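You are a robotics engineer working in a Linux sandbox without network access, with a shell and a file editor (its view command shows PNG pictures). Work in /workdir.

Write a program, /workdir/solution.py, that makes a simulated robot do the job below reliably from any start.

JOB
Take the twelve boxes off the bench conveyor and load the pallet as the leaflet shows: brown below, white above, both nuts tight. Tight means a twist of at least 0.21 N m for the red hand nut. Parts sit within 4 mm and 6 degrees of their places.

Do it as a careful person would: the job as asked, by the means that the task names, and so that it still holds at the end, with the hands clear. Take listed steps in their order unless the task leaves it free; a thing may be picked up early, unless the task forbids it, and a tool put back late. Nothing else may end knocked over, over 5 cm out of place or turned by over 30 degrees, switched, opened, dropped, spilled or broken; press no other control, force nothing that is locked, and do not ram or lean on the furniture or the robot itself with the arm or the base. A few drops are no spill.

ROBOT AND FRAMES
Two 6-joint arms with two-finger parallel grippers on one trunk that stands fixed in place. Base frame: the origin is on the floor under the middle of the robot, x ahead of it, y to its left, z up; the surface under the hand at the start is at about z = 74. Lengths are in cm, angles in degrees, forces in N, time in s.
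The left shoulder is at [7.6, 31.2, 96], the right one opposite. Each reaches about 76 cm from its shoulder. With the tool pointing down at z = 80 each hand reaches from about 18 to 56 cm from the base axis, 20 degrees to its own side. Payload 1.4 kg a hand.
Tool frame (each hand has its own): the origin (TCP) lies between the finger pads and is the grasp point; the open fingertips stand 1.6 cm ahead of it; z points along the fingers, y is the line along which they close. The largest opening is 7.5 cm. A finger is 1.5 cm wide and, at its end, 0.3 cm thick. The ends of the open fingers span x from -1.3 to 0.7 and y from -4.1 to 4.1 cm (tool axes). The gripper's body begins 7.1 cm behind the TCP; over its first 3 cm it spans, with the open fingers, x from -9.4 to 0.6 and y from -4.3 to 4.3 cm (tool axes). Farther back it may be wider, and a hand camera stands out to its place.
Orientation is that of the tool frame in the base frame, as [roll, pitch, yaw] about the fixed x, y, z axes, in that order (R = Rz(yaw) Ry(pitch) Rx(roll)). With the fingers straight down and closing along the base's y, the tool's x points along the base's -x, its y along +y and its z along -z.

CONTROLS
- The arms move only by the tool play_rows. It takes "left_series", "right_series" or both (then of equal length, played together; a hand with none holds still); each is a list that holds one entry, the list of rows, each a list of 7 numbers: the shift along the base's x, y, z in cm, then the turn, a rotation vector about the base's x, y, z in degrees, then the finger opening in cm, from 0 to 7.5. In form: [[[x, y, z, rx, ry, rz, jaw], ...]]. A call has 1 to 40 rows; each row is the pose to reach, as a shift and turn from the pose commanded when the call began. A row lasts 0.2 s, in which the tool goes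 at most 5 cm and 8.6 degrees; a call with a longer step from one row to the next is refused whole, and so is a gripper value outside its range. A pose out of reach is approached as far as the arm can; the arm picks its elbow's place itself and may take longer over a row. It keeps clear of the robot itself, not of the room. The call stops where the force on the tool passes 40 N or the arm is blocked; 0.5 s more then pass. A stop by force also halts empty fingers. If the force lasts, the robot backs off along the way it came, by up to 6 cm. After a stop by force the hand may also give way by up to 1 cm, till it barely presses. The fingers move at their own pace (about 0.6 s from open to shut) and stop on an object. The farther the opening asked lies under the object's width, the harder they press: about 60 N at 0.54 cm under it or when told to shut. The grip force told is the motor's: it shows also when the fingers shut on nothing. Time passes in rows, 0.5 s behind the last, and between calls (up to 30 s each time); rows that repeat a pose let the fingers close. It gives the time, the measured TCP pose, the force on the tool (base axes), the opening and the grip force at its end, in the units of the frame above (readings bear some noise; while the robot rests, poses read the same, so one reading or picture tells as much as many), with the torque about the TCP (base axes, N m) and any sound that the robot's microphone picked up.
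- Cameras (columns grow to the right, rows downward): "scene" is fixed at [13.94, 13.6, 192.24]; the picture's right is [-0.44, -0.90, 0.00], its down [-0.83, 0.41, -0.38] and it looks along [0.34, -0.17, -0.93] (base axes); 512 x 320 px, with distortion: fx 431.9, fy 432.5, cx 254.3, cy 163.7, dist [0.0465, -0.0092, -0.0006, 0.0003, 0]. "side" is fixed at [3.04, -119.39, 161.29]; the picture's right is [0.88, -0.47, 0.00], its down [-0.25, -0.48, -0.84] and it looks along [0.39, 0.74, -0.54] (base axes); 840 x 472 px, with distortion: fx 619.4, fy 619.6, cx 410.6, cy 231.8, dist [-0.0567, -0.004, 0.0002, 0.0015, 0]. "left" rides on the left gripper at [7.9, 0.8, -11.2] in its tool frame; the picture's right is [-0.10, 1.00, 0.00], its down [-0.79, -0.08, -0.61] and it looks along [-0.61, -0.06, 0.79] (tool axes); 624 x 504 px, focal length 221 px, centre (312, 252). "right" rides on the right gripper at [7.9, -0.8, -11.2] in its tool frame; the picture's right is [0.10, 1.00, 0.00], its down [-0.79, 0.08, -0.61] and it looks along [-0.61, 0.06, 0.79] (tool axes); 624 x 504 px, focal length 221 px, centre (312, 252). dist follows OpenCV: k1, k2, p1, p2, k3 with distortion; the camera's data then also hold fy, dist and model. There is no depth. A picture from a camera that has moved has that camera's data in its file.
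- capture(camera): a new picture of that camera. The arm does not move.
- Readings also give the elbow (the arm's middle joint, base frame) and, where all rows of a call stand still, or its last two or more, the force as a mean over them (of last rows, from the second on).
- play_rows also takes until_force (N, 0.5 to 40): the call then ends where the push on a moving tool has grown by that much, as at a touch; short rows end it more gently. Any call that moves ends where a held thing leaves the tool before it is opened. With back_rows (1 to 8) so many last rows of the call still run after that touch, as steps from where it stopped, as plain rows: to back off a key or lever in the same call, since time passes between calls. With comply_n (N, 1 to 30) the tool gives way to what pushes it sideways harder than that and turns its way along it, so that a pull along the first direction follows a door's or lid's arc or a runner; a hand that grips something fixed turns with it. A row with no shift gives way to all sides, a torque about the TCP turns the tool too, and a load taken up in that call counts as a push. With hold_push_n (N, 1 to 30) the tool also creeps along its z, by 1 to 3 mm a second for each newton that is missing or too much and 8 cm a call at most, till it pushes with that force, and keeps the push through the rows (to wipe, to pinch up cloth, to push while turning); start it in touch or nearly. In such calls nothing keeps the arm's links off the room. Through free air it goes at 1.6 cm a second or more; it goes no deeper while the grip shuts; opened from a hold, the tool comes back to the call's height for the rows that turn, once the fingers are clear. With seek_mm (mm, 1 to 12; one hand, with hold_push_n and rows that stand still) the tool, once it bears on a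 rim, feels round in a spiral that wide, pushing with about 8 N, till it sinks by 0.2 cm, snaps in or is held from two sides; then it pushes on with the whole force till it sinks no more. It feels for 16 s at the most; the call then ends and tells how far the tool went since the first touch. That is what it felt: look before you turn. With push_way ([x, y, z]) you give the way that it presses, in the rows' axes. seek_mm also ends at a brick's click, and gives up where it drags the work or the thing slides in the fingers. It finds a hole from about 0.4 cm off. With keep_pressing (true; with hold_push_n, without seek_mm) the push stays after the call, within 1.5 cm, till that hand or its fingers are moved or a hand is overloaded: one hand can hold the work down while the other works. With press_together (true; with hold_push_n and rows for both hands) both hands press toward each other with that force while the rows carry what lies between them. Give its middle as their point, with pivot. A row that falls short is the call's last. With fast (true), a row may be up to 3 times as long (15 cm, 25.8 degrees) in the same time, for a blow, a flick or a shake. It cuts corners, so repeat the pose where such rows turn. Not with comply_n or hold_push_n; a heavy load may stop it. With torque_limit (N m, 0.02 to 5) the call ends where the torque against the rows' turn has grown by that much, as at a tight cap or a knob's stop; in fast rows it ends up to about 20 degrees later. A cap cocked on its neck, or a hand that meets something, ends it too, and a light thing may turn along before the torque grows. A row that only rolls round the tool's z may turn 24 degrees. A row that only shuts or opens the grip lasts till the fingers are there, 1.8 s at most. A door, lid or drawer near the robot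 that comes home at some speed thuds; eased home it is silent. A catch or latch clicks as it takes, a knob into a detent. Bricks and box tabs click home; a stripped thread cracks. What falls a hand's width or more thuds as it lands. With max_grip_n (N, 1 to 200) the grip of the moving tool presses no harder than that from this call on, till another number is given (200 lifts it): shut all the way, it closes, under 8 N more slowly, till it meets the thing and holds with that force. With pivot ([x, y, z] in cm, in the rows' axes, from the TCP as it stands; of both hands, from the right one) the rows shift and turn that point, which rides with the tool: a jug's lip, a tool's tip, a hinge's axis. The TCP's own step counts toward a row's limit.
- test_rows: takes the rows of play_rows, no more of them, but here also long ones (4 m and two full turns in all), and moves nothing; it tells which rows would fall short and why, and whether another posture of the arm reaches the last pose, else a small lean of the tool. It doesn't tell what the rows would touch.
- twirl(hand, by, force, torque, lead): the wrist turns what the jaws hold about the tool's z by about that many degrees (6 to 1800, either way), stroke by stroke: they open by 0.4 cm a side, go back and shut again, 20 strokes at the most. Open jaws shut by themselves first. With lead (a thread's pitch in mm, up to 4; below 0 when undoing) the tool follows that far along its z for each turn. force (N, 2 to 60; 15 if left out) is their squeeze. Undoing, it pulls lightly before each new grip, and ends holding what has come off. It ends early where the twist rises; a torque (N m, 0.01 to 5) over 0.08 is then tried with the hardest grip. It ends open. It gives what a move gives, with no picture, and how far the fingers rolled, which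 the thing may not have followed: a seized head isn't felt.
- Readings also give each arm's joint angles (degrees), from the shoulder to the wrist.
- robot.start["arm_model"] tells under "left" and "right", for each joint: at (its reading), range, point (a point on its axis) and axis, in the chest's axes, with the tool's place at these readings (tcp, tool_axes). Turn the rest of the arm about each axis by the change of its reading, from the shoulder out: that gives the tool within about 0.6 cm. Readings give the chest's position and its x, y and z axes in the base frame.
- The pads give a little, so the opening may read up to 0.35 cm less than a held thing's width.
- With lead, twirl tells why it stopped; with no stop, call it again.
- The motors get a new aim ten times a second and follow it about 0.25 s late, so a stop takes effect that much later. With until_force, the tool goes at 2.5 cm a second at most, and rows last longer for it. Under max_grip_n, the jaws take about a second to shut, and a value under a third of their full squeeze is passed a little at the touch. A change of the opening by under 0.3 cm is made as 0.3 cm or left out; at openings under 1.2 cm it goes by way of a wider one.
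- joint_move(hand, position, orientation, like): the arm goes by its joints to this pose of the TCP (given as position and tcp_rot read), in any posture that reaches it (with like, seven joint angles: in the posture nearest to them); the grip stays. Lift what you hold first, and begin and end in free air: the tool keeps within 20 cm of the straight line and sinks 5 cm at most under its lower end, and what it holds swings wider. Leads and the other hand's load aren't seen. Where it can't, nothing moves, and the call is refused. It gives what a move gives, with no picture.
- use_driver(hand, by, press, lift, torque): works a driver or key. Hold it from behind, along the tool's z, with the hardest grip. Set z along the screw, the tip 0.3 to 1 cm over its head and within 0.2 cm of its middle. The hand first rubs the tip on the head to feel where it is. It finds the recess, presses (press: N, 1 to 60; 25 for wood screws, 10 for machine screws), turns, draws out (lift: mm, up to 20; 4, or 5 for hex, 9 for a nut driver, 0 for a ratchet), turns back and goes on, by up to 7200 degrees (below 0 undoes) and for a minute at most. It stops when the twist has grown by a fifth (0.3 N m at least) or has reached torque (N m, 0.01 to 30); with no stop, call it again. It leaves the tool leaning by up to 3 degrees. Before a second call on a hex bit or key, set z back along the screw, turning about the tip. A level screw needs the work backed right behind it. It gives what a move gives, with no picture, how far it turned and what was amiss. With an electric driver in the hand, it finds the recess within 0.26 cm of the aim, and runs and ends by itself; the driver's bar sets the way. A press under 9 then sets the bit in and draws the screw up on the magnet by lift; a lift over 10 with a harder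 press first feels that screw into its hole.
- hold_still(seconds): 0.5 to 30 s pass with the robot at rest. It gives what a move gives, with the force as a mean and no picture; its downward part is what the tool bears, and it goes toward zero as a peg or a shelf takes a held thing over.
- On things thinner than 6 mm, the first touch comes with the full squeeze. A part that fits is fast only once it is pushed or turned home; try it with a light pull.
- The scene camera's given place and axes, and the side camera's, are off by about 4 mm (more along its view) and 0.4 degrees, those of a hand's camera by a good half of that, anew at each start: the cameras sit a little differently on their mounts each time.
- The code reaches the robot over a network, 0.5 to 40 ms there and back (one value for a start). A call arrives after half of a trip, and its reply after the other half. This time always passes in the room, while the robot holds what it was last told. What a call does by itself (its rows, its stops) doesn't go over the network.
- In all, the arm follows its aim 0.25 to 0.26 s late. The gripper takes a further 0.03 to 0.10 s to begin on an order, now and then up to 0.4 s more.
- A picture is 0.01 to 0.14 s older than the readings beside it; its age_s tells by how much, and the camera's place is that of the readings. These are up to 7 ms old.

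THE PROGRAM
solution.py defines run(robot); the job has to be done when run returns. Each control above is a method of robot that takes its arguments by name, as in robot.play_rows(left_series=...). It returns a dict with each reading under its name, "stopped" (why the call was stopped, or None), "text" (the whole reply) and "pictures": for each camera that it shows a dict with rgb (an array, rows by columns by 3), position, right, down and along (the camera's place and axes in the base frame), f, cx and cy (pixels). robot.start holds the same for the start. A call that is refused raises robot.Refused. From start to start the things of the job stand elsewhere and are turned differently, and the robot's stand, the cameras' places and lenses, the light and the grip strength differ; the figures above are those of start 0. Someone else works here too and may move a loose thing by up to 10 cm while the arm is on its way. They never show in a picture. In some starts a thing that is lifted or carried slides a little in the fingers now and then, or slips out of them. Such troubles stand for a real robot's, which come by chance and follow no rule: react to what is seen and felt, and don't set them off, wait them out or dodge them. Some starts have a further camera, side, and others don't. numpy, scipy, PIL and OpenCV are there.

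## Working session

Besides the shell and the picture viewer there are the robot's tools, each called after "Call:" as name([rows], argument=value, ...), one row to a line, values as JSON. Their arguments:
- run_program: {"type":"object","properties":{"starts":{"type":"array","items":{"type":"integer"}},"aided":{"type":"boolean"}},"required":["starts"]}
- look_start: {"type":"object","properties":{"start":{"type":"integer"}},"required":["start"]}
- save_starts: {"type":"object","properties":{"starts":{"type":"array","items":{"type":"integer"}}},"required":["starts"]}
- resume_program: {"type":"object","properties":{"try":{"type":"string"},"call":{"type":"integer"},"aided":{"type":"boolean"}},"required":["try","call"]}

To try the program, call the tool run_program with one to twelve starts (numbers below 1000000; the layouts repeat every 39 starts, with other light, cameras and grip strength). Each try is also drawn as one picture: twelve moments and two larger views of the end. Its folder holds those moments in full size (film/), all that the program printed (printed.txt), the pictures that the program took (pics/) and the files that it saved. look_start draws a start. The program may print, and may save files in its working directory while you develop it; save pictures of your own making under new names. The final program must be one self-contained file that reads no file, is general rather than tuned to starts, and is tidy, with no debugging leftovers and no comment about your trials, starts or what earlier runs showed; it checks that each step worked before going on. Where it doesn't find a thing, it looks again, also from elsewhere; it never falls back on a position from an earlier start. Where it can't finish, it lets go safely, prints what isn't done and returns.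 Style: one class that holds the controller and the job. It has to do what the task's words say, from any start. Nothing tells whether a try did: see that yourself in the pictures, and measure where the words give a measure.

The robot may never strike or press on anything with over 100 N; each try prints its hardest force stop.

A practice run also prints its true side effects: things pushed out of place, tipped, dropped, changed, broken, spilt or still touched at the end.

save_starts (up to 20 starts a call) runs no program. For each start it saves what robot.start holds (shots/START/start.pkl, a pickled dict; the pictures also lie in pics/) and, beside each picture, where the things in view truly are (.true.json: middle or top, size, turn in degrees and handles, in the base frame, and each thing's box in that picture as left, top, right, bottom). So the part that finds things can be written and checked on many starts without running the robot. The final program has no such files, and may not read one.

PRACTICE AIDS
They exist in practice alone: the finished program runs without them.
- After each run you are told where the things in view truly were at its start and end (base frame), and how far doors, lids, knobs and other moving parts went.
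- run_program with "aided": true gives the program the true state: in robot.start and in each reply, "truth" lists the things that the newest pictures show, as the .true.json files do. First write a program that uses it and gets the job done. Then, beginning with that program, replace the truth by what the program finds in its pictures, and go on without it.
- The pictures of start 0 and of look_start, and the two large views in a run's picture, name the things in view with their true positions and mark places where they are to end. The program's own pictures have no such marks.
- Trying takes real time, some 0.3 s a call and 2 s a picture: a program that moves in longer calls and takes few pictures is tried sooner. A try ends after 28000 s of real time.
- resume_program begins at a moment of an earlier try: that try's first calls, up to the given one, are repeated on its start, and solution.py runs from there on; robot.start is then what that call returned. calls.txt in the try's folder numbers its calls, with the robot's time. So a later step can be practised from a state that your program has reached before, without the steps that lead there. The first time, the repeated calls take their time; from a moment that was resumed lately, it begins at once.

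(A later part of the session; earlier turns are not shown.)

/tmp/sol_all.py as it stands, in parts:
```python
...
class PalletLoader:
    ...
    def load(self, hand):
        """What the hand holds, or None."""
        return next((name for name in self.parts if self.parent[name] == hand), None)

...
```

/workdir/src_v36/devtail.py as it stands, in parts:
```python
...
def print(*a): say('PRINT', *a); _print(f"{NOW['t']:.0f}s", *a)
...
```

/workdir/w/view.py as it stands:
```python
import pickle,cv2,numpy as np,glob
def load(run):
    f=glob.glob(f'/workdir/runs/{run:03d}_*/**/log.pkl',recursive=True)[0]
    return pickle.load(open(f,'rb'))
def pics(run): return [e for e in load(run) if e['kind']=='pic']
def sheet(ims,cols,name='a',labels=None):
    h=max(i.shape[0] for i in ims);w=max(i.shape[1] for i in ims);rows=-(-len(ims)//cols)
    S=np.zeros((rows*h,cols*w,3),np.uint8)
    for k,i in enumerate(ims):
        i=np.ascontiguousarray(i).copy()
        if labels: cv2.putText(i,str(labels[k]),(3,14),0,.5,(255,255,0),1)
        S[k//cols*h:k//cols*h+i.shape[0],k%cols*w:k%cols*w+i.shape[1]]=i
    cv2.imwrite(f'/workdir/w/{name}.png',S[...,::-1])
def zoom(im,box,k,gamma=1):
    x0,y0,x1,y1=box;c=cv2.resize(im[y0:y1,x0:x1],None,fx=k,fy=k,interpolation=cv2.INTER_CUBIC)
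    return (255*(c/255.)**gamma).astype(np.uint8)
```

Call:
run_program(starts=[60,58,77,41,99,97,116,85], aided=true)

```text
start 60: the program ran to its end; ended at 1319 s after 752 calls; force stops 0; side effects: none; picture: runs/037_start60/film.png
truly, at the start (base frame, cm): transit pallet middle [52.9, -17.8, 81.8], turned 90.0 degrees; brown coupon box middle [37.3, 17.9, 81.7], turned -90.0 degrees; white coupon box middle [44.4, 18.4, 81.7], turned -94.0 degrees; white coupon box middle [50.1, 18.1, 81.7], turned -89.0 degrees; brown coupon box middle [55.9, 18.4, 81.7], turned -86.0 degrees; white coupon box middle [62.3, 17.7, 81.7], turned -89.0 degrees; brown coupon box middle [69.9, 18.4, 81.7], turned -91.0 degrees; white coupon box middle [37.1, 5.6, 81.7], turned -88.0 degrees; brown coupon box middle [44.3, 6.1, 81.7], turned -89.0 degrees; brown coupon box middle [50.1, 6.2, 81.7], turned -91.0 degrees; white coupon box middle [56.5, 5.9, 81.7], turned -90.0 degrees; brown coupon box middle [62.9, 6.2, 81.7], turned -90.0 degrees; white coupon box middle [69.7, 6.3, 81.7], turned -88.0 degrees; layer plate middle [41.0, -59.3, 75.8], turned 92.0 degrees; corner post middle [39.0, -7.7, 80.2], turned -90.0 degrees; corner post middle [39.0, -12.9, 80.2], turned -90.0 degrees
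truly, at the end (base frame, cm): transit pallet middle [51.1, -18.2, 81.8], turned 88.0 degrees; white coupon box middle [50.9, -24.2, 84.7], turned -92.0 degrees; white coupon box middle [45.9, -11.9, 84.7], turned -92.0 degrees; brown coupon box middle [50.9, -24.4, 78.9], turned -92.0 degrees; white coupon box middle [56.6, -24.4, 84.7], turned -93.0 degrees; brown coupon box middle [45.4, -24.2, 78.9], turned -93.0 degrees; white coupon box middle [51.5, -12.2, 84.7], turned -92.0 degrees; brown coupon box middle [57.0, -12.4, 78.9], turned -93.0 degrees; brown coupon box middle [51.5, -12.1, 78.9], turned -93.0 degrees; white coupon box middle [57.0, -12.4, 84.7], turned 87.0 degrees; brown coupon box middle [45.9, -11.9, 78.9], turned -93.0 degrees; white coupon box middle [45.3, -24.0, 84.7], turned -92.0 degrees; layer plate middle [51.2, -18.2, 83.4], turned 88.0 degrees; corner post middle [45.1, -5.0, 81.8], turned -92.0 degrees; corner post middle [58.3, -5.6, 81.9], turned -92.0 degrees; corner post middle [57.2, -31.4, 81.9], turned -92.0 degrees
305s Trouble: something is in the way of the left fingers
1084s nut 1 holds a twist of 0.43 N m
1311s nut 2 holds a twist of 0.66 N m
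wall 2652 cpu 195 MB 231

start 58: the program ran to its end; ended at 1469 s after 842 calls; force stops 0; side effects: none; picture: runs/037_start58/film.png
truly, at the start (base frame, cm): transit pallet middle [61.2, -20.3, 81.8], turned -86.0 degrees; brown coupon box middle [37.3, 17.9, 81.7], turned -90.0 degrees; white coupon box middle [43.9, 18.5, 81.7], turned -86.0 degrees; white coupon box middle [50.1, 18.1, 81.7], turned -89.0 degrees; brown coupon box middle [55.3, 18.1, 81.7], turned -90.0 degrees; white coupon box middle [63.7, 18.8, 81.7], turned -92.0 degrees; brown coupon box middle [69.3, 17.8, 81.7], turned -91.0 degrees; white coupon box middle [37.3, 6.0, 81.7], turned -89.0 degrees; brown coupon box middle [42.7, 6.1, 81.7], turned -88.0 degrees; brown coupon box middle [50.7, 5.8, 81.7], turned -84.0 degrees; white coupon box middle [56.5, 5.9, 81.7], turned -90.0 degrees; brown coupon box middle [64.0, 5.4, 81.7], turned -90.0 degrees; white coupon box middle [69.8, 6.0, 81.7], turned -82.0 degrees; layer plate middle [43.3, -52.4, 75.8], turned -79.0 degrees; corner post middle [39.0, -7.7, 80.2], turned -90.0 degrees; corner post middle [39.0, -12.9, 80.2], turned -90.0 degrees
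truly, at the end (base frame, cm): transit pallet middle [57.9, -20.8, 81.8], turned -91.0 degrees; brown coupon box middle [63.5, -27.2, 78.9], turned -91.0 degrees; white coupon box middle [57.9, -27.1, 84.7], turned -91.0 degrees; white coupon box middle [52.5, -14.8, 84.7], turned -90.0 degrees; brown coupon box middle [57.8, -27.0, 78.9], turned 89.0 degrees; white coupon box middle [63.5, -14.9, 84.7], turned -90.0 degrees; brown coupon box middle [52.4, -27.0, 78.9], turned 89.0 degrees; white coupon box middle [63.4, -26.9, 84.7], turned -90.0 degrees; brown coupon box middle [63.6, -14.9, 78.9], turned -90.0 degrees; brown coupon box middle [58.0, -14.8, 78.9], turned -91.0 degrees; white coupon box middle [58.1, -14.7, 84.7], turned -90.0 degrees; brown coupon box middle [52.5, -14.7, 78.9], turned -91.0 degrees; white coupon box middle [52.3, -27.0, 84.7], turned -90.0 degrees; layer plate middle [57.9, -20.8, 83.4], turned -91.0 degrees; corner post middle [51.5, -7.8, 81.9], turned -91.0 degrees; corner post middle [64.7, -8.0, 81.8], turned -91.0 degrees
261s Trouble: something is in the way of the left fingers
1231s nut 2 holds a twist of 0.52 N m
1439s nut 1 holds a twist of 0.51 N m
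wall 3092 cpu 227 MB 353

start 77: the program ran to its end; ended at 1507 s after 863 calls; force stops 0; side effects: none; picture: runs/037_start77/film.png
truly, at the start (base frame, cm): transit pallet middle [58.7, -17.5, 81.8], turned -83.0 degrees; brown coupon box middle [37.3, 17.9, 81.7], turned -90.0 degrees; white coupon box middle [43.2, 18.3, 81.7], turned -86.0 degrees; white coupon box middle [49.7, 18.1, 81.7], turned -98.0 degrees; brown coupon box middle [56.5, 18.4, 81.7], turned -92.0 degrees; white coupon box middle [62.9, 18.1, 81.7], turned -89.0 degrees; brown coupon box middle [68.6, 17.9, 81.7], turned -88.0 degrees; white coupon box middle [37.3, 6.0, 81.7], turned -89.0 degrees; brown coupon box middle [43.6, 5.7, 81.7], turned -91.0 degrees; brown coupon box middle [50.1, 6.0, 81.7], turned -92.0 degrees; white coupon box middle [57.3, 5.6, 81.7], turned -90.0 degrees; brown coupon box middle [62.9, 6.2, 81.7], turned -90.0 degrees; white coupon box middle [69.1, 5.7, 81.7], turned -82.0 degrees; layer plate middle [42.4, -58.0, 75.8], turned 86.0 degrees; corner post middle [39.0, -7.7, 80.2], turned -90.0 degrees; corner post middle [39.0, -12.9, 80.2], turned -90.0 degrees
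truly, at the end (base frame, cm): transit pallet middle [58.0, -17.2, 81.8], turned -89.0 degrees; brown coupon box middle [57.9, -11.2, 78.9], turned -89.0 degrees; white coupon box middle [58.0, -23.4, 84.7], turned -88.0 degrees; white coupon box middle [52.0, -11.3, 84.7], turned -88.0 degrees; brown coupon box middle [58.2, -23.2, 78.9], turned -89.0 degrees; white coupon box middle [63.4, -11.1, 84.7], turned 92.0 degrees; brown coupon box middle [52.7, -23.7, 78.9], turned 91.0 degrees; white coupon box middle [63.7, -23.1, 84.7], turned -88.0 degrees; brown coupon box middle [63.4, -11.1, 78.9], turned -88.0 degrees; brown coupon box middle [63.8, -23.4, 78.9], turned -89.0 degrees; white coupon box middle [57.8, -11.1, 84.7], turned -89.0 degrees; brown coupon box middle [52.3, -11.2, 78.9], turned -88.0 degrees; white coupon box middle [52.5, -23.6, 84.7], turned -88.0 degrees; layer plate middle [57.9, -17.2, 83.4], turned 92.0 degrees; corner post middle [51.0, -4.5, 81.8], turned -88.0 degrees; corner post middle [64.3, -4.1, 81.9], turned -88.0 degrees
690s Trouble: the right arm was stopped: stopped in row 4 (right hand): the held thing left the tool; the commanded pose is now the measured one
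859s Trouble: post 4 is not where it was
1262s nut 1 holds a twist of 0.48 N m
1475s nut 2 holds a twist of 0.45 N m
wall 3020 cpu 259 MB 327

start 41: the program ran to its end; ended at 1459 s after 825 calls; force stops 0; side effects: none; picture: runs/037_start41/film.png
truly, at the start (base frame, cm): transit pallet middle [59.5, -15.4, 81.8], turned -91.0 degrees; brown coupon box middle [37.3, 22.9, 81.7], turned -90.0 degrees; white coupon box middle [44.1, 22.9, 81.7], turned -82.0 degrees; white coupon box middle [50.4, 22.7, 81.7], turned -90.0 degrees; brown coupon box middle [56.4, 22.6, 81.7], turned -89.0 degrees; white coupon box middle [62.9, 23.1, 81.7], turned -89.0 degrees; brown coupon box middle [69.3, 22.8, 81.7], turned -91.0 degrees; white coupon box middle [37.9, 10.6, 81.7], turned -93.0 degrees; brown coupon box middle [44.7, 10.3, 81.7], turned -89.0 degrees; brown coupon box middle [50.1, 11.2, 81.7], turned -91.0 degrees; white coupon box middle [56.5, 10.9, 81.7], turned -90.0 degrees; brown coupon box middle [62.4, 10.8, 81.7], turned -91.0 degrees; white coupon box middle [69.6, 10.4, 81.7], turned -98.0 degrees; layer plate middle [41.4, -46.3, 75.8], turned -92.0 degrees; corner post middle [39.0, -2.7, 80.2], turned -90.0 degrees; corner post middle [39.0, -7.9, 80.2], turned -90.0 degrees
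truly, at the end (base frame, cm): transit pallet middle [58.1, -15.5, 81.8], turned -93.0 degrees; brown coupon box middle [58.5, -9.4, 78.9], turned -93.0 degrees; white coupon box middle [58.4, -9.5, 84.7], turned -93.0 degrees; white coupon box middle [52.8, -9.2, 84.7], turned -93.0 degrees; brown coupon box middle [57.8, -21.8, 78.9], turned 86.0 degrees; white coupon box middle [63.8, -9.8, 84.7], turned 87.0 degrees; brown coupon box middle [52.2, -21.3, 78.9], turned -94.0 degrees; white coupon box middle [63.3, -21.9, 84.7], turned -93.0 degrees; brown coupon box middle [64.0, -9.7, 78.9], turned -93.0 degrees; brown coupon box middle [63.4, -22.1, 78.9], turned -93.0 degrees; white coupon box middle [57.4, -21.8, 84.7], turned -93.0 degrees; brown coupon box middle [52.9, -9.0, 78.9], turned -93.0 degrees; white coupon box middle [51.9, -21.4, 84.7], turned 87.0 degrees; layer plate middle [57.9, -15.5, 83.4], turned -93.0 degrees; corner post middle [52.2, -2.2, 81.9], turned -93.0 degrees; corner post middle [65.4, -3.0, 81.8], turned -93.0 degrees
106s Trouble: nut 2 is not where it was
1177s nut 2 holds a twist of 0.46 N m
1429s nut 1 holds a twist of 0.44 N m
wall 2949 cpu 218 MB 355

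start 99: the program ran to its end; ended at 1397 s after 783 calls; force stops 0; side effects: none; picture: runs/037_start99/film.png
truly, at the start (base frame, cm): transit pallet middle [52.9, -17.7, 81.8], turned 90.0 degrees; brown coupon box middle [37.3, 17.9, 81.7], turned -90.0 degrees; white coupon box middle [44.3, 18.5, 81.7], turned -94.0 degrees; white coupon box middle [50.1, 18.1, 81.7], turned -89.0 degrees; brown coupon box middle [55.9, 18.5, 81.7], turned -86.0 degrees; white coupon box middle [62.3, 17.8, 81.7], turned -89.0 degrees; brown coupon box middle [69.9, 18.4, 81.7], turned -91.0 degrees; white coupon box middle [37.1, 5.6, 81.7], turned -88.0 degrees; brown coupon box middle [44.3, 6.1, 81.7], turned -89.0 degrees; brown coupon box middle [50.1, 6.2, 81.7], turned -91.0 degrees; white coupon box middle [56.5, 6.0, 81.7], turned -90.0 degrees; brown coupon box middle [62.9, 6.2, 81.7], turned -90.0 degrees; white coupon box middle [69.7, 6.3, 81.7], turned -88.0 degrees; layer plate middle [41.0, -59.3, 75.8], turned 92.0 degrees; corner post middle [39.0, -7.7, 80.2], turned -90.0 degrees; corner post middle [39.0, -12.9, 80.2], turned -90.0 degrees
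truly, at the end (base frame, cm): transit pallet middle [51.3, -18.2, 81.8], turned 88.0 degrees; brown coupon box middle [51.7, -12.2, 78.9], turned -92.0 degrees; white coupon box middle [51.0, -24.2, 84.7], turned -92.0 degrees; white coupon box middle [45.9, -11.9, 84.7], turned -92.0 degrees; brown coupon box middle [51.1, -24.2, 78.9], turned 88.0 degrees; white coupon box middle [56.9, -12.3, 84.7], turned 87.0 degrees; brown coupon box middle [45.6, -24.2, 78.9], turned -92.0 degrees; white coupon box middle [51.5, -12.1, 84.7], turned -92.0 degrees; brown coupon box middle [57.1, -12.3, 78.9], turned -92.0 degrees; brown coupon box middle [56.7, -24.6, 78.9], turned -92.0 degrees; white coupon box middle [56.6, -24.3, 84.7], turned -92.0 degrees; brown coupon box middle [46.0, -11.7, 78.9], turned -92.0 degrees; white coupon box middle [45.3, -24.1, 84.7], turned -92.0 degrees; layer plate middle [51.2, -18.1, 83.4], turned 88.0 degrees; corner post middle [45.2, -5.0, 81.8], turned -92.0 degrees; corner post middle [58.4, -5.5, 81.9], turned -92.0 degrees
312s Trouble: something is in the way of the left fingers
338s Trouble: something is in the way of the left fingers
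594s Trouble: the left arm was stopped: stopped in row 5 (left hand): the held thing left the tool; the commanded pose is now the measured one
1179s nut 1 holds a twist of 0.43 N m
1389s nut 2 holds a twist of 0.45 N m
wall 2951 cpu 219 MB 229

start 97: the program ran to its end; ended at 1460 s after 844 calls; force stops 0; side effects: none; picture: runs/037_start97/film.png
truly, at the start (base frame, cm): transit pallet middle [61.2, -20.2, 81.8], turned -86.0 degrees; brown coupon box middle [37.3, 17.9, 81.7], turned -90.0 degrees; white coupon box middle [43.8, 18.5, 81.7], turned -86.0 degrees; white coupon box middle [50.1, 18.1, 81.7], turned -89.0 degrees; brown coupon box middle [55.3, 18.1, 81.7], turned -90.0 degrees; white coupon box middle [63.7, 18.8, 81.7], turned -92.0 degrees; brown coupon box middle [69.3, 17.8, 81.7], turned -91.0 degrees; white coupon box middle [37.3, 6.1, 81.7], turned -89.0 degrees; brown coupon box middle [42.7, 6.1, 81.7], turned -88.0 degrees; brown coupon box middle [50.7, 5.8, 81.7], turned -84.0 degrees; white coupon box middle [56.5, 6.0, 81.7], turned -90.0 degrees; brown coupon box middle [64.0, 5.4, 81.7], turned -90.0 degrees; white coupon box middle [69.8, 6.1, 81.7], turned -82.0 degrees; layer plate middle [43.3, -52.3, 75.8], turned -79.0 degrees; corner post middle [39.0, -7.7, 80.2], turned -90.0 degrees; corner post middle [39.0, -12.9, 80.2], turned -90.0 degrees
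truly, at the end (base frame, cm): transit pallet middle [58.2, -20.3, 81.8], turned -90.0 degrees; brown coupon box middle [63.7, -26.5, 78.9], turned -90.0 degrees; white coupon box middle [58.4, -26.6, 84.7], turned -90.0 degrees; white coupon box middle [52.6, -14.3, 84.7], turned -90.0 degrees; brown coupon box middle [58.2, -26.6, 78.9], turned -90.0 degrees; white coupon box middle [63.9, -14.3, 84.7], turned -89.0 degrees; brown coupon box middle [52.8, -26.6, 78.9], turned 90.0 degrees; white coupon box middle [63.8, -26.3, 84.7], turned -90.0 degrees; brown coupon box middle [63.8, -14.1, 78.9], turned -90.0 degrees; brown coupon box middle [58.3, -14.2, 78.9], turned -90.0 degrees; white coupon box middle [58.3, -14.3, 84.7], turned -89.0 degrees; brown coupon box middle [52.7, -14.2, 78.9], turned -90.0 degrees; white coupon box middle [52.8, -26.6, 84.7], turned -89.0 degrees; layer plate middle [58.3, -20.3, 83.4], turned -90.0 degrees; corner post middle [51.6, -7.4, 81.9], turned -90.0 degrees; corner post middle [64.8, -7.4, 81.8], turned -90.0 degrees
258s Trouble: something is in the way of the left fingers
1219s nut 2 holds a twist of 0.62 N m
1430s nut 1 holds a twist of 0.49 N m
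wall 2991 cpu 222 MB 357

start 116: the program ran to its end; ended at 1382 s after 824 calls; force stops 0; side effects: none; picture: runs/037_start116/film.png
truly, at the start (base frame, cm): transit pallet middle [58.7, -17.5, 81.8], turned -83.0 degrees; brown coupon box middle [37.3, 17.9, 81.7], turned -90.0 degrees; white coupon box middle [43.2, 18.3, 81.7], turned -86.0 degrees; white coupon box middle [49.7, 18.1, 81.7], turned -98.0 degrees; brown coupon box middle [56.5, 18.4, 81.7], turned -92.0 degrees; white coupon box middle [62.9, 18.1, 81.7], turned -89.0 degrees; brown coupon box middle [68.6, 17.9, 81.7], turned -88.0 degrees; white coupon box middle [37.3, 6.0, 81.7], turned -89.0 degrees; brown coupon box middle [43.6, 5.7, 81.7], turned -91.0 degrees; brown coupon box middle [50.1, 6.0, 81.7], turned -92.0 degrees; white coupon box middle [57.3, 5.6, 81.7], turned -90.0 degrees; brown coupon box middle [62.9, 6.2, 81.7], turned -90.0 degrees; white coupon box middle [69.1, 5.7, 81.7], turned -82.0 degrees; layer plate middle [42.4, -58.0, 75.8], turned 86.0 degrees; corner post middle [39.0, -7.7, 80.2], turned -90.0 degrees; corner post middle [39.0, -12.9, 80.2], turned -90.0 degrees
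truly, at the end (base frame, cm): transit pallet middle [58.5, -17.1, 81.8], turned -86.0 degrees; brown coupon box middle [58.1, -11.0, 78.9], turned -86.0 degrees; white coupon box middle [58.9, -23.4, 84.7], turned -87.0 degrees; white coupon box middle [52.6, -11.4, 84.7], turned -86.0 degrees; brown coupon box middle [58.9, -23.4, 78.9], turned -86.0 degrees; white coupon box middle [64.5, -22.8, 84.7], turned 94.0 degrees; brown coupon box middle [53.5, -23.7, 78.9], turned 94.0 degrees; white coupon box middle [58.2, -11.0, 84.7], turned -86.0 degrees; brown coupon box middle [63.6, -10.6, 78.9], turned -86.0 degrees; brown coupon box middle [64.4, -23.0, 78.9], turned -86.0 degrees; white coupon box middle [63.7, -10.8, 84.7], turned -86.0 degrees; brown coupon box middle [52.6, -11.5, 78.9], turned -86.0 degrees; white coupon box middle [53.2, -23.6, 84.7], turned -86.0 degrees; layer plate middle [58.5, -17.1, 83.4], turned 94.0 degrees; corner post middle [51.0, -4.7, 81.8], turned -86.0 degrees; corner post middle [64.2, -3.8, 81.9], turned -86.0 degrees
885s Trouble: something is in the way of the right fingers
1144s nut 2 holds a twist of 0.48 N m
1353s nut 1 holds a twist of 0.49 N m
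wall 2987 cpu 203 MB 309

start 85: the program ran to its end; ended at 1383 s after 810 calls; force stops 0; side effects: none; picture: runs/037_start85/film.png
truly, at the start (base frame, cm): transit pallet middle [58.2, -15.1, 81.8], turned -102.0 degrees; brown coupon box middle [37.3, 22.9, 81.7], turned -90.0 degrees; white coupon box middle [43.3, 23.0, 81.7], turned -90.0 degrees; white coupon box middle [50.0, 23.0, 81.7], turned -88.0 degrees; brown coupon box middle [56.5, 23.2, 81.7], turned -91.0 degrees; white coupon box middle [62.7, 23.8, 81.7], turned -90.0 degrees; brown coupon box middle [68.3, 23.3, 81.7], turned -92.0 degrees; white coupon box middle [37.9, 11.2, 81.7], turned -94.0 degrees; brown coupon box middle [43.7, 11.2, 81.7], turned -89.0 degrees; brown coupon box middle [50.1, 11.2, 81.7], turned -91.0 degrees; white coupon box middle [56.4, 10.2, 81.7], turned -89.0 degrees; brown coupon box middle [62.7, 11.7, 81.7], turned -93.0 degrees; white coupon box middle [69.1, 11.7, 81.7], turned -91.0 degrees; layer plate middle [42.3, -47.2, 75.8], turned -89.0 degrees; corner post middle [39.0, -2.7, 80.2], turned -90.0 degrees; corner post middle [39.0, -7.9, 80.2], turned -90.0 degrees
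truly, at the end (base frame, cm): transit pallet middle [58.6, -15.2, 81.8], turned -96.0 degrees; brown coupon box middle [59.3, -9.2, 78.9], turned -96.0 degrees; white coupon box middle [57.7, -21.5, 84.7], turned -96.0 degrees; white coupon box middle [53.5, -8.7, 84.7], turned -96.0 degrees; brown coupon box middle [58.0, -21.4, 78.9], turned 84.0 degrees; white coupon box middle [64.8, -9.9, 84.7], turned 84.0 degrees; brown coupon box middle [52.5, -20.7, 78.9], turned 84.0 degrees; white coupon box middle [63.5, -22.0, 84.7], turned -96.0 degrees; brown coupon box middle [64.8, -9.8, 78.9], turned -96.0 degrees; brown coupon box middle [63.4, -22.0, 78.9], turned -97.0 degrees; white coupon box middle [59.1, -9.3, 84.7], turned -96.0 degrees; brown coupon box middle [53.8, -8.4, 78.9], turned -96.0 degrees; white coupon box middle [52.4, -20.9, 84.7], turned 84.0 degrees; layer plate middle [58.5, -15.2, 83.4], turned -96.0 degrees; corner post middle [53.4, -1.6, 81.9], turned -96.0 degrees; corner post middle [66.6, -3.0, 81.8], turned -96.0 degrees
429s Trouble: white box 5 is not where it was
1104s nut 2 holds a twist of 0.48 N m
1353s nut 1 holds a twist of 0.47 N m
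wall 2987 cpu 183 MB 224
```

```bash
cd /workdir/w; cat dryA.txt dryB.txt
```

```text
19 n1~R9 n2~R10 HR-10:2 b4R9 b1R5 b5R10 b2~L23 b2R4 w5~L6 b6L22 w3~L12 b3~L43 b3R8 peR5 w5~L20 w3R4 w4R6 w5R8 w1R11 w2L7 w6~L38 w6R3 p2R14 p3R14 p1L4 p4R4 ldR12 n1R6 n2R5 SR14/135/t28 SR7/180/t4 HR8:11 (64s)
21 HR-2:2 b4R13 b5R5 b1R9 b2~L21 b2R5 w5~L7 b6L20 w3~L8 b3~L48 b3R8 peR5 w5L14 w3R4 w4R5 w1R11 w2L6 w6~L45 w6R3 p2R15 p4R14 p1L4 p3R4 ldR12 n1R4 n2R4 SR7/180/t4 SR14/135/t28 (45s)
38 n1~R11 HR-8:2 b4R12 b5R4 b1R9 b2~L21 b2R4 w3~L11 w5~L9 b6L29 b3~L40 b3R8 peR5 w3L16 w5R9 w4R5 w1R11 w2L6 w6~L34 w6R3 p1L8 p3R14 p2L5 p4R3 ldR13 n2R5 n1R5 SR15/90/t24 SR7/180/t4 HR8:12 (61s)
2 n1~R11 n2~R12 HR-9:2 b4R22 b5R6 b1L10 b2~L21 b2R6 w5~L5 b6L14 w3~L9 b3~L44 b3R11 peR5 w5L15 w4R4 w3R6 w1R17 w2L6 w6~L46 w6R4 p3R15 p2R14 p1L4 p4R4 ldR9 n1R5 n2R5 SR15/90/t24 SR7/180/t4 HR8:13 (68s)
7 n2~R11 HR-8:3 b4R22 b5R6 b1L14 b2~L22 b2R6 b6L18 w3~L9 b3~L36 b3R6 peR5 w3~L18 w3R5 w4R4 w5L10 w1R13 w2L6 w6~L43 w6R4 p2R18 p1R14 p3L4 p4R4 ldR12 n1R5 n2R5 SR15/90/t24 SR7/180/t4 HR8:10 (51s)
3 HR-4:2 HR-2:3 b1L12 b4R8 b5L5 b2L22 w3~L8 w5~L8 b6L26 b3~L46 b3R15 peR6 w5L5 w3R6 w1L5 w4R7 w2L4 w6L35 p1L4 p4R14 p2L4 p3R4 ldR11 n2R6 n1R5 SR7/180/t4 SR17/90/t28 HR8:10 (41s)
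26 n1~R11 n2~R11 HR-10:3 b1L9 b4R12 b5L5 b2L22 b6L20 w3~L8 b3L49 peR6 w1L6 w3R13 w2L5 w4R12 w5L7 w6L25 p1L6 p4R14 p2L4 p3R4 ldR13 n1R7 n2R5 SR19/90/t36 SR8/180/t8 HL8:13 (58s)
30 n1~R13 n2~R11 HR-6:2 b4R6 b5R5 b1R8 b6R11 b2L10 w3~L5 b3~L28 b3R3 peR5 w3~L15 w3R2 w4R2 w1R5 w5R6 w2L7 w6~L26 w6R3 p1L7 p2R10 p4R2 p3R2 ldR6 n1R5 n2R5 SR10/180/t8 SR7/180/t0 HR7:13 (72s)
```

```bash
cd /workdir/runs; for s in 60 58 99 97 77 116 85; do echo "== $s"; grep -n -B6 -A9 'PRINT Trouble' 037_start$s/log.txt | grep -v 'RSS\|round' | cut -c1-210 | grep 'MOVE\|at grip\|Trouble\|closed\|lifted\|STOCK\|SEARCH\|ROBOT'; done; cat ../w/t81.py
```

```text
== 60
114-295 #164 MOVE left brown box 3 [68.94 19.86] -> None [43.39  6.85] cost 46.19 grip [-0.    0.53  3.73] [ 0.   -0.53 -0.85] pitch 32.0 open 6.97
116-304 #167   at grip [-0.35  0.06 -0.54 -0.08  1.3  -0.01]
117:305 #168 PRINT Trouble: something is in the way of the left fingers
118-317 #175   STOCK {}
119-317 #175 MOVE left brown box 3 [68.91 19.87] -> None [43.37  6.86] cost 47.45 grip [1.42 0.5  3.71] [-0.28 -0.51 -0.82] pitch 32.0 open 6.27
121-330 #178   at grip [-0.16  0.08 -0.22  0.19  0.29  0.14]
122-332 #179   closed 3.6 25.7
126-334 #181   lifted 3.57 in hand [ 0.    0.   -0.44  0.63 -0.43  0.15] trim [-0.03  0.26 -2.37  2.14  0.15  0.07]
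== 58
99-238 #134 MOVE left brown box 1 [55.64 17.95] -> None [45.07  5.56] cost 22.43 grip [-0.22  0.    4.47] [ 0.28 -0.   -0.96] pitch 0.0 open 4.2
101-260 #139   at grip [ 0.39  0.06  2.75 -0.26 -1.81  0.27]
102:261 #140 PRINT Trouble: something is in the way of the left fingers
103-270 #145   STOCK {}
104-270 #145 MOVE left brown box 1 [55.66 17.93] -> None [45.08  5.56] cost 22.44 grip [-0.   0.   4.5] [ 0. -0. -1.] pitch 0.0 open 4.2
106-282 #148   at grip [ 0.03 -0.02  0.06 -0.2  -0.12  0.17]
107-284 #149   closed 3.57 28.8
108-285 #151   lifted 3.57 in hand [-0.03  0.01 -0.06 -0.54 -0.06  0.2 ] trim [ 0.02 -0.21 -1.08  0.48  0.11  0.19]
== 99
116-298 #165 MOVE left brown box 4 [69.85 17.94] -> None [36.86 17.43] cost 50.21 grip [1.2  0.53 3.73] [ 0.   -0.53 -0.85] pitch 32.0 open 6.97
118-311 #168   at grip [-0.56 -0.18 -0.98  0.03  1.97 -0.03]
119:312 #169 PRINT Trouble: something is in the way of the left fingers
120-324 #176   STOCK {}
121-324 #176 MOVE left brown box 4 [69.8  17.94] -> None [36.85 17.44] cost 52.08 grip [1.42 0.5  3.71] [-0.28 -0.51 -0.82] pitch 32.0 open 6.27
123-337 #179   at grip [-0.58  0.09 -0.69  0.21  1.8   0.13]
124:338 #180 PRINT Trouble: something is in the way of the left fingers
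125-351 #187   STOCK {}
126-351 #187 MOVE left brown box 4 [69.91 17.89] -> None [36.86 17.44] cost 54.54 grip [-0.78  0.4   3.65] [-0.53 -0.45 -0.72] pitch 32.0 open 6.27
128-364 #190   at grip [-0.04 -0.15  0.15 -0.12 -0.86  0.06]
129-368 #193   closed 4.5 27.3
228-575 #315 MOVE left white box 2 [49.79 17.62] -> plate [-6.17 -5.61] cost 7.72 grip [-1.71  0.    4.31] [ 0.64 -0.   -0.77] pitch 0.0 open 5.8
230-591 #320   at grip [ 0.06  0.06  0.05  0.08 -0.04 -0.02]
231-592 #321   closed 3.58 29.1
232-594 #322 ROBOT ['stopped in row 5 (left hand): the held thing left the tool; the commanded pose is now the measured one']
233:594 #322 PRINT Trouble: the left arm was stopped: stopped in row 5 (left hand): the held thing left the tool; the commanded pose is now the measured one
234-606 #329   STOCK {'white box 2': -1}
238-611 #331   SEARCH white box 2 1 [0.66 0.56] [49.77 17.8  81.7 ] [-0.01 -0.    1.  ] moved 3.53
242-631 #335   SEARCH white box 2 2 [0.63 0.59 0.59] [49.74 17.77 81.68] [-0.01 -0.01  1.  ] moved 3.54
== 97
100-238 #135 MOVE left brown box 5 [55.6  18.87] -> None [44.98  6.53] cost 23.29 grip [0.  0.  4.5] [-0. -0. -1.] pitch 0.0 open 4.2
102-257 #140   at grip [ 0.21 -0.01  2.56 -0.51 -1.49 -0.03]
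103:258 #141 PRINT Trouble: something is in the way of the left fingers
104-270 #148   STOCK {}
105-270 #148 MOVE left brown box 5 [55.57 18.89] -> None [44.96  6.54] cost 23.46 grip [0.33 0.   4.43] [-0.41 -0.   -0.91] pitch 0.0 open 4.2
107-283 #151   at grip [ 0.21  0.02  0.28  0.06 -0.55 -0.03]
108-285 #153   closed 3.57 27.8
109-286 #155   lifted 3.57 in hand [-0.18 -0.01  0.02 -0.31 -0.21  0.05] trim [-0.06 -0.73  0.02 -0.11  0.01 -0.02]
== 77
272-684 #372   at grip [ 0.05 -0.01  0.2   0.14 -0.13  0.12]
273-686 #373   closed 3.58 29.0
274-687 #375   lifted 3.58 in hand [ 0.11 -0.01  0.02  0.13 -0.35  0.04] trim [ 0.03 -0.19 -0.49  0.1  -0.04  0.13]
276-690 #376 ROBOT ['stopped in row 4 (right hand): the held thing left the tool; the commanded pose is now the measured one']
277:690 #376 PRINT Trouble: the right arm was stopped: stopped in row 4 (right hand): the held thing left the tool; the commanded pose is now the measured one
278-702 #383   STOCK {'white box 6': -1}
282-708 #385   SEARCH white box 6 1 [0.68 0.67] [36.6   4.98 81.74] [0.02 0.06 1.  ] moved 9.58
286-729 #389   SEARCH white box 6 2 [0.54 0.66 0.54] [36.47  5.26 81.74] [-0.    0.03  1.  ] moved 9.72
340-848 #456 MOVE right post 4 [ 38.15 -23.38] -> pallet [12.94 -6.61] cost 4.09 grip [-0.42  0.   10.28] [ 0.53  0.   -0.85] pitch 0.0 open 3.8
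343:859 #460 PRINT Trouble: post 4 is not where it was
344-870 #465   STOCK {'post 4': np.float64(0.72)}
348-874 #467   SEARCH post 4 1 [0.71 0.7 ] [ 38.17 -23.36  80.08] [ 0. -0.  1.] moved 0.03
352-884 #469   SEARCH post 4 2 [0.72 0.71 0.69] [ 38.17 -23.41  80.09] [ 0. -0.  1.] moved 0.05
== 116
383-884 #504   at grip [ 0.34  0.15  0.44  0.06 -0.04  0.11]
384:885 #505 PRINT Trouble: something is in the way of the right fingers
385-895 #511   STOCK {}
388-903 #514   at grip [-0.06 -0.01  0.12  0.12 -0.04 -0.12]
389-904 #515   closed 2.81 58.0
393-913 #521   closed 2.81 58.1
== 85
168-424 #236 MOVE right white box 5 [38.17 11.21] -> plate [-6.17 -5.61] cost 4.12 grip [-0.33 -0.    4.43] [ 0.41 -0.   -0.91] pitch 0.0 open 5.8
171:429 #238 PRINT Trouble: white box 5 is not where it was
172-445 #246   STOCK {'white box 5': np.float64(0.41)}
176-451 #248   SEARCH white box 5 1 [0.64 0.59] [41.98 10.26 81.73] [0.09 0.   1.  ] moved 3.81
180-469 #252   SEARCH white box 5 2 [0.64 0.58 0.68] [42.22 10.22 81.66] [ 0.01 -0.    1.  ] moved 4.25
# how boxes sit in the fingers after pitched picks
from dev import *
import re,os
rows=[]
for f in sorted(glob.glob('/workdir/runs/03[56]*/log.txt')+glob.glob('/workdir/runs/028*/log.txt')):
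    Ls=open(f).read().split('\n');d=f.split('/')[-2];want={}
    for i,l in enumerate(Ls):
        m=re.search(r'MOVE (\w+) (\w+ box \d).*grip \[(.*?)\] \[(.*?)\] pitch ([\d.]+)',l)
        if m and float(m.group(5))>=20:
            for k in Ls[i+1:i+14]:
                if 'MOVE' in k or 'Trouble' in k: print(d,m.group(5),k[:90]) if 'Trouble' in k else 0;break
                if 'hover' in k: want[int(k.split()[1][1:])]=m;break
    if want:
        for e in shots(d):
            if e['n'] in want:
                m=want[e['n']];G=inverse(e['state']['local'][m.group(2)]);tip=(G@shift(z=1.62))[:3,3]
                rows.append((float(m.group(5)),round(abs(float(m.group(4).split()[0])),2),round(5.4-tip[2],2),e['state']['opening'][m.group(1)],d))
for p in (20,26,32): print(p,[(r[1],float(r[2]),r[3]) for r in sorted(rows) if r[0]==p])
```

```bash
cd /workdir/w; cat dev.py | head -60; cat > t82.py <<'E'
from dev import *
def log(d):
    f=open(f'/workdir/runs/{d}/log.pkl','rb')
    while True:
        try: yield pickle.load(f)
        except EOFError: return
for a in sys.argv[1:]:
    d,lo,hi,hand=a.split(':');print(a)
    for e in log(d):
        if e['n']>int(hi): break
        if e['n']>=int(lo):
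            if e['kind']=='move':
                r=e['reply'];print(e['n'],e['name'],len(e['kw'].get(hand+'_series',[[]])[0]),r[hand+'_position'],r[hand+'_joint angles'],r[hand+'_wrist_force'],[l[:150] for l in r['text'].split('\n') if 'allow' in l])
            else: print(e['n'],'pic trim',e['state']['trim'][hand],'err',e['state']['error'][hand,'offset'])
E
python t82.py 037_start60:164:168:left 037_start99:165:169:left 037_start99:176:180:left 037_start58:136:140:left 037_start97:137:141:left 037_start116:501:505:right
```

```text
import sys,glob,pickle,time,json,types
import numpy as np,cv2
np.set_printoptions(precision=2,suppress=True,linewidth=200)
from view import sheet,zoom,pics,load
S=types.ModuleType('sol')
_src=''.join(open(f).read() for f in sorted(glob.glob('/workdir/src/p[0-9]*.py')));open('/tmp/sol_all.py','w').write(_src)
exec(compile(_src,'/tmp/sol_all.py','exec'),S.__dict__)
globals().update({k:v for k,v in S.__dict__.items() if not k.startswith('__')})
class Still:
    class Refused(Exception): pass
    def __init__(s,start): s.start=start;s.pics=start.get('pictures')
    def capture(s,camera): return dict(pictures=s.pics)
def truth(s): return list({(t['name'],tuple(t['centre'])):t for f in glob.glob(f'/workdir/shots/{s}/pics/000_*.true.json') for t in json.load(open(f))['things']}.values())
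def overlay(view,k=1.5,gamma=.7):
    im=(255*(cv2.resize(view.rgb,None,fx=k,fy=k,interpolation=cv2.INTER_CUBIC).clip(0,255)/255)**gamma).astype(np.uint8)
    m=cv2.resize(view.clear.astype(np.uint8),None,fx=k,fy=k);im[cv2.morphologyEx(m,cv2.MORPH_GRADIENT,np.ones((2,2)))>0]=(0,0,255)
    for n,(c,a,col,uv,w) in getattr(view,'fit',{}).items():
        for p,x in zip(uv,w): cv2.circle(im,tuple(np.rint((p*k+(k-1)/2)*16).astype(int).tolist()),12,(0,255,0) if x>.4 else (255,0,255),-1,cv2.LINE_AA,4)
    return im
def fits(v): return ' '.join(f"{n.replace(' box ','').replace(' ','')}:{c}/{a:.2f}/{col:.2f}".replace('0.','.') for n,(c,a,col,_,_) in getattr(v,'fit',{}).items())
def runlog(d):
    f=open(glob.glob(f'/workdir/runs/{d}/log.pkl')[0],'rb');out=[];back=None
    while 1:
        try: e=pickle.load(f)
        except (EOFError,pickle.UnpicklingError): return out
        if isinstance(e,list): return e
        if 'state' in e: back=e['state'].setdefault('backdrop',back)
        out.append(e)
def shots(d): return [e for e in runlog(d) if e['kind']=='pic']
def picture(e): return {e['cam']:dict(e['pic'],rgb=cv2.imdecode(e['pic']['rgb'],1))}
def restore(e):
    import copy
    L=PalletLoader.__new__(PalletLoader);L.__dict__.update(dict(backdrop=None,misses=Counter(),balked=[],doubtful=[])|copy.deepcopy(e["state"]));L.robot=Still(dict(pictures=picture(e)))
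    if "trunk" not in L.local: L.put("trunk",np.eye(4),0)
    return L
037_start60:164:168:left
164 pic trim [ 0.03 -0.24  0.09 -0.16 -0.3  -0.04] err [ 0.16  0.24 -0.52 -2.81 -0.9  -2.44]
165 play_rows 12 [67.9, 18.16, 85.0] [7.8, 63.1, 0.0, 45.1, 42.0, 93.5, 93.2] [9.0, -1.6, -0.8] ["left joints allow a turn about the tool's z of: [20.0, -20.0]"]
166 pic trim [ 0.01  0.02 -0.27  0.01 -0.13 -0.07] err [ 0.15  0.17 -0.48 -2.8  -0.92 -2.41]
167 play_rows 5 [69.47, 18.21, 81.3] [7.6, 76.0, 0.0, 27.3, 48.6, 93.6, 92.7] [2.6, -0.3, 0.6] ["left joints allow a turn about the tool's z of: [0.0, -20.0]"]
168 play_rows 1 [70.19, 18.07, 82.76] [7.7, 73.1, 0.0, 31.1, 44.7, 94.0, 92.7] [3.2, -1.2, -1.2] ["left joints allow a turn about the tool's z of: [0.0, -20.0]"]
037_start99:165:169:left
165 pic trim [-0.07 -0.87  1.07 -0.58 -0.19 -0.14] err [ 0.13 -0.2  -0.68 -2.62 -1.03 -2.5 ]
166 play_rows 36 [67.94, 19.37, 85.09] [6.6, 62.1, 0.0, 47.1, 40.7, 93.3, 92.2] [6.8, -1.0, 0.0] ["left joints allow a turn about the tool's z of: [30.0, -20.0]"]
167 pic trim [-0.03  0.18 -0.31  0.11 -0.16 -0.05] err [ 0.12 -0.19 -0.69 -2.64 -1.03 -2.49]
168 play_rows 5 [69.32, 19.33, 80.72] [6.5, 76.1, 0.0, 28.0, 48.5, 93.3, 92.0] [-6.2, 0.9, 1.0] ["left joints allow a turn about the tool's z of: [0.0, -20.0]"]
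169 play_rows 2 [70.38, 19.39, 82.38] [6.4, 73.5, 0.0, 31.1, 44.4, 93.3, 91.9] [4.8, -0.6, -0.2] ["left joints allow a turn about the tool's z of: [10.0, -20.0]"]
037_start99:176:180:left
176 pic trim [0. 0. 0. 0. 0. 0.] err [ 0.09 -0.24 -0.77 -2.57 -1.01 -2.57]
177 play_rows 30 [68.23, 19.85, 84.89] [10.4, 62.7, 0.0, 45.7, 40.3, 79.5, -84.8] [-2.6, 0.6, 0.1] ["left joints allow a turn about the tool's z of: [30.0, -30.0]"]
178 pic trim [-0.03  0.05 -0.11 -0.01  0.05 -0.02] err [ 0.09 -0.24 -0.76 -2.57 -1.   -2.58]
179 play_rows 5 [69.75, 19.71, 81.25] [10.2, 75.8, 0.0, 27.1, 47.6, 79.0, -84.9] [1.8, -0.1, 0.9] ["left joints allow a turn about the tool's z of: [30.0, 0.0]"]
180 play_rows 1 [71.0, 19.33, 82.92] [10.3, 73.5, 0.0, 30.1, 42.6, 79.1, -84.9] [-9.1, 0.4, 1.1] ["left joints allow a turn about the tool's z of: [30.0, 0.0]"]
037_start58:136:140:left
136 joint_move 0 [5.9, 53.04, 105.47] [-92.5, -15.2, 0.0, 100.3, 75.0, 87.6, 2.6] [0.3, 0.0, -0.1] []
137 play_rows 28 [54.73, 18.97, 86.62] [11.5, 60.2, 0.0, 38.9, 78.4, 72.1, -74.8] [0.4, 0.6, 0.4] ["left joints allow a turn about the tool's z of: [40.0, -20.0]"]
138 pic trim [ 0.03  0.37 -1.21  0.3  -0.03  0.02] err [-0.21 -0.25 -0.07 -0.15  2.27  2.93]
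139 play_rows 5 [55.41, 18.88, 86.03] [11.4, 58.8, 0.0, 43.0, 73.5, 71.9, -74.6] [-0.4, -0.1, 11.3] ["left joints allow a turn about the tool's z of: [40.0, -30.0]"]
140 play_rows 3 [55.35, 18.82, 85.9] [11.5, 57.9, 0.0, 44.9, 72.0, 71.9, -74.4] [-8.4, 1.5, 14.3] ["left joints allow a turn about the tool's z of: [40.0, -30.0]"]
037_start97:137:141:left
137 joint_move 0 [5.9, 52.83, 105.8] [-92.3, -15.7, 0.0, 99.9, 75.5, 88.0, 3.3] [0.3, -0.4, 0.1] []
138 play_rows 22 [55.51, 18.65, 87.07] [7.3, 60.0, 0.0, 39.8, 80.9, 87.8, 100.9] [-1.6, 0.7, -0.2] ["left joints allow a turn about the tool's z of: [10.0, -10.0]"]
139 pic trim [-0.02  0.26 -0.67  0.23  0.06  0.01] err [-0.41 -0.06 -0.14 -0.31  1.98  2.9 ]
140 play_rows 5 [55.83, 18.52, 86.07] [7.3, 58.8, 0.0, 44.5, 76.0, 87.6, 100.4] [3.1, 0.3, 9.2] ["left joints allow a turn about the tool's z of: [30.0, -10.0]"]
141 play_rows 3 [55.25, 18.48, 80.89] [7.5, 62.8, 0.0, 48.6, 71.0, 87.7, 100.8] [0.8, 0.5, -0.7] ["left joints allow a turn about the tool's z of: [30.0, -10.0]"]
037_start116:501:505:right
501 pic trim [-0.04 -0.21 -0.28  0.13  0.12 -0.04] err [ 0.09  0.51  0.02 -0.18  0.17  0.96]
502 play_rows 7 [57.2, -18.64, 93.73] [10.3, 57.6, 0.0, 28.6, 76.9, 72.6, -45.4] [1.6, 1.0, -0.8] ["right joints allow a turn about the tool's z of: [0.0, -70.0]"]
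503 pic trim [-0.02  0.75 -2.66  1.35  0.1  -0.07] err [ 0.09  0.49  0.03 -0.16  0.18  0.96]
504 play_rows 5 [57.72, -18.52, 90.85] [10.4, 55.9, 0.0, 38.5, 68.4, 72.6, -45.4] [0.5, 0.1, 0.6] ["right joints allow a turn about the tool's z of: [40.0, -70.0]"]
505 play_rows 1 [57.86, -18.34, 91.27] [10.5, 53.3, 0.0, 42.7, 65.0, 72.6, -45.3] [11.2, 2.0, 1.1] ["right joints allow a turn about the tool's z of: [170.0, -70.0]"]
```

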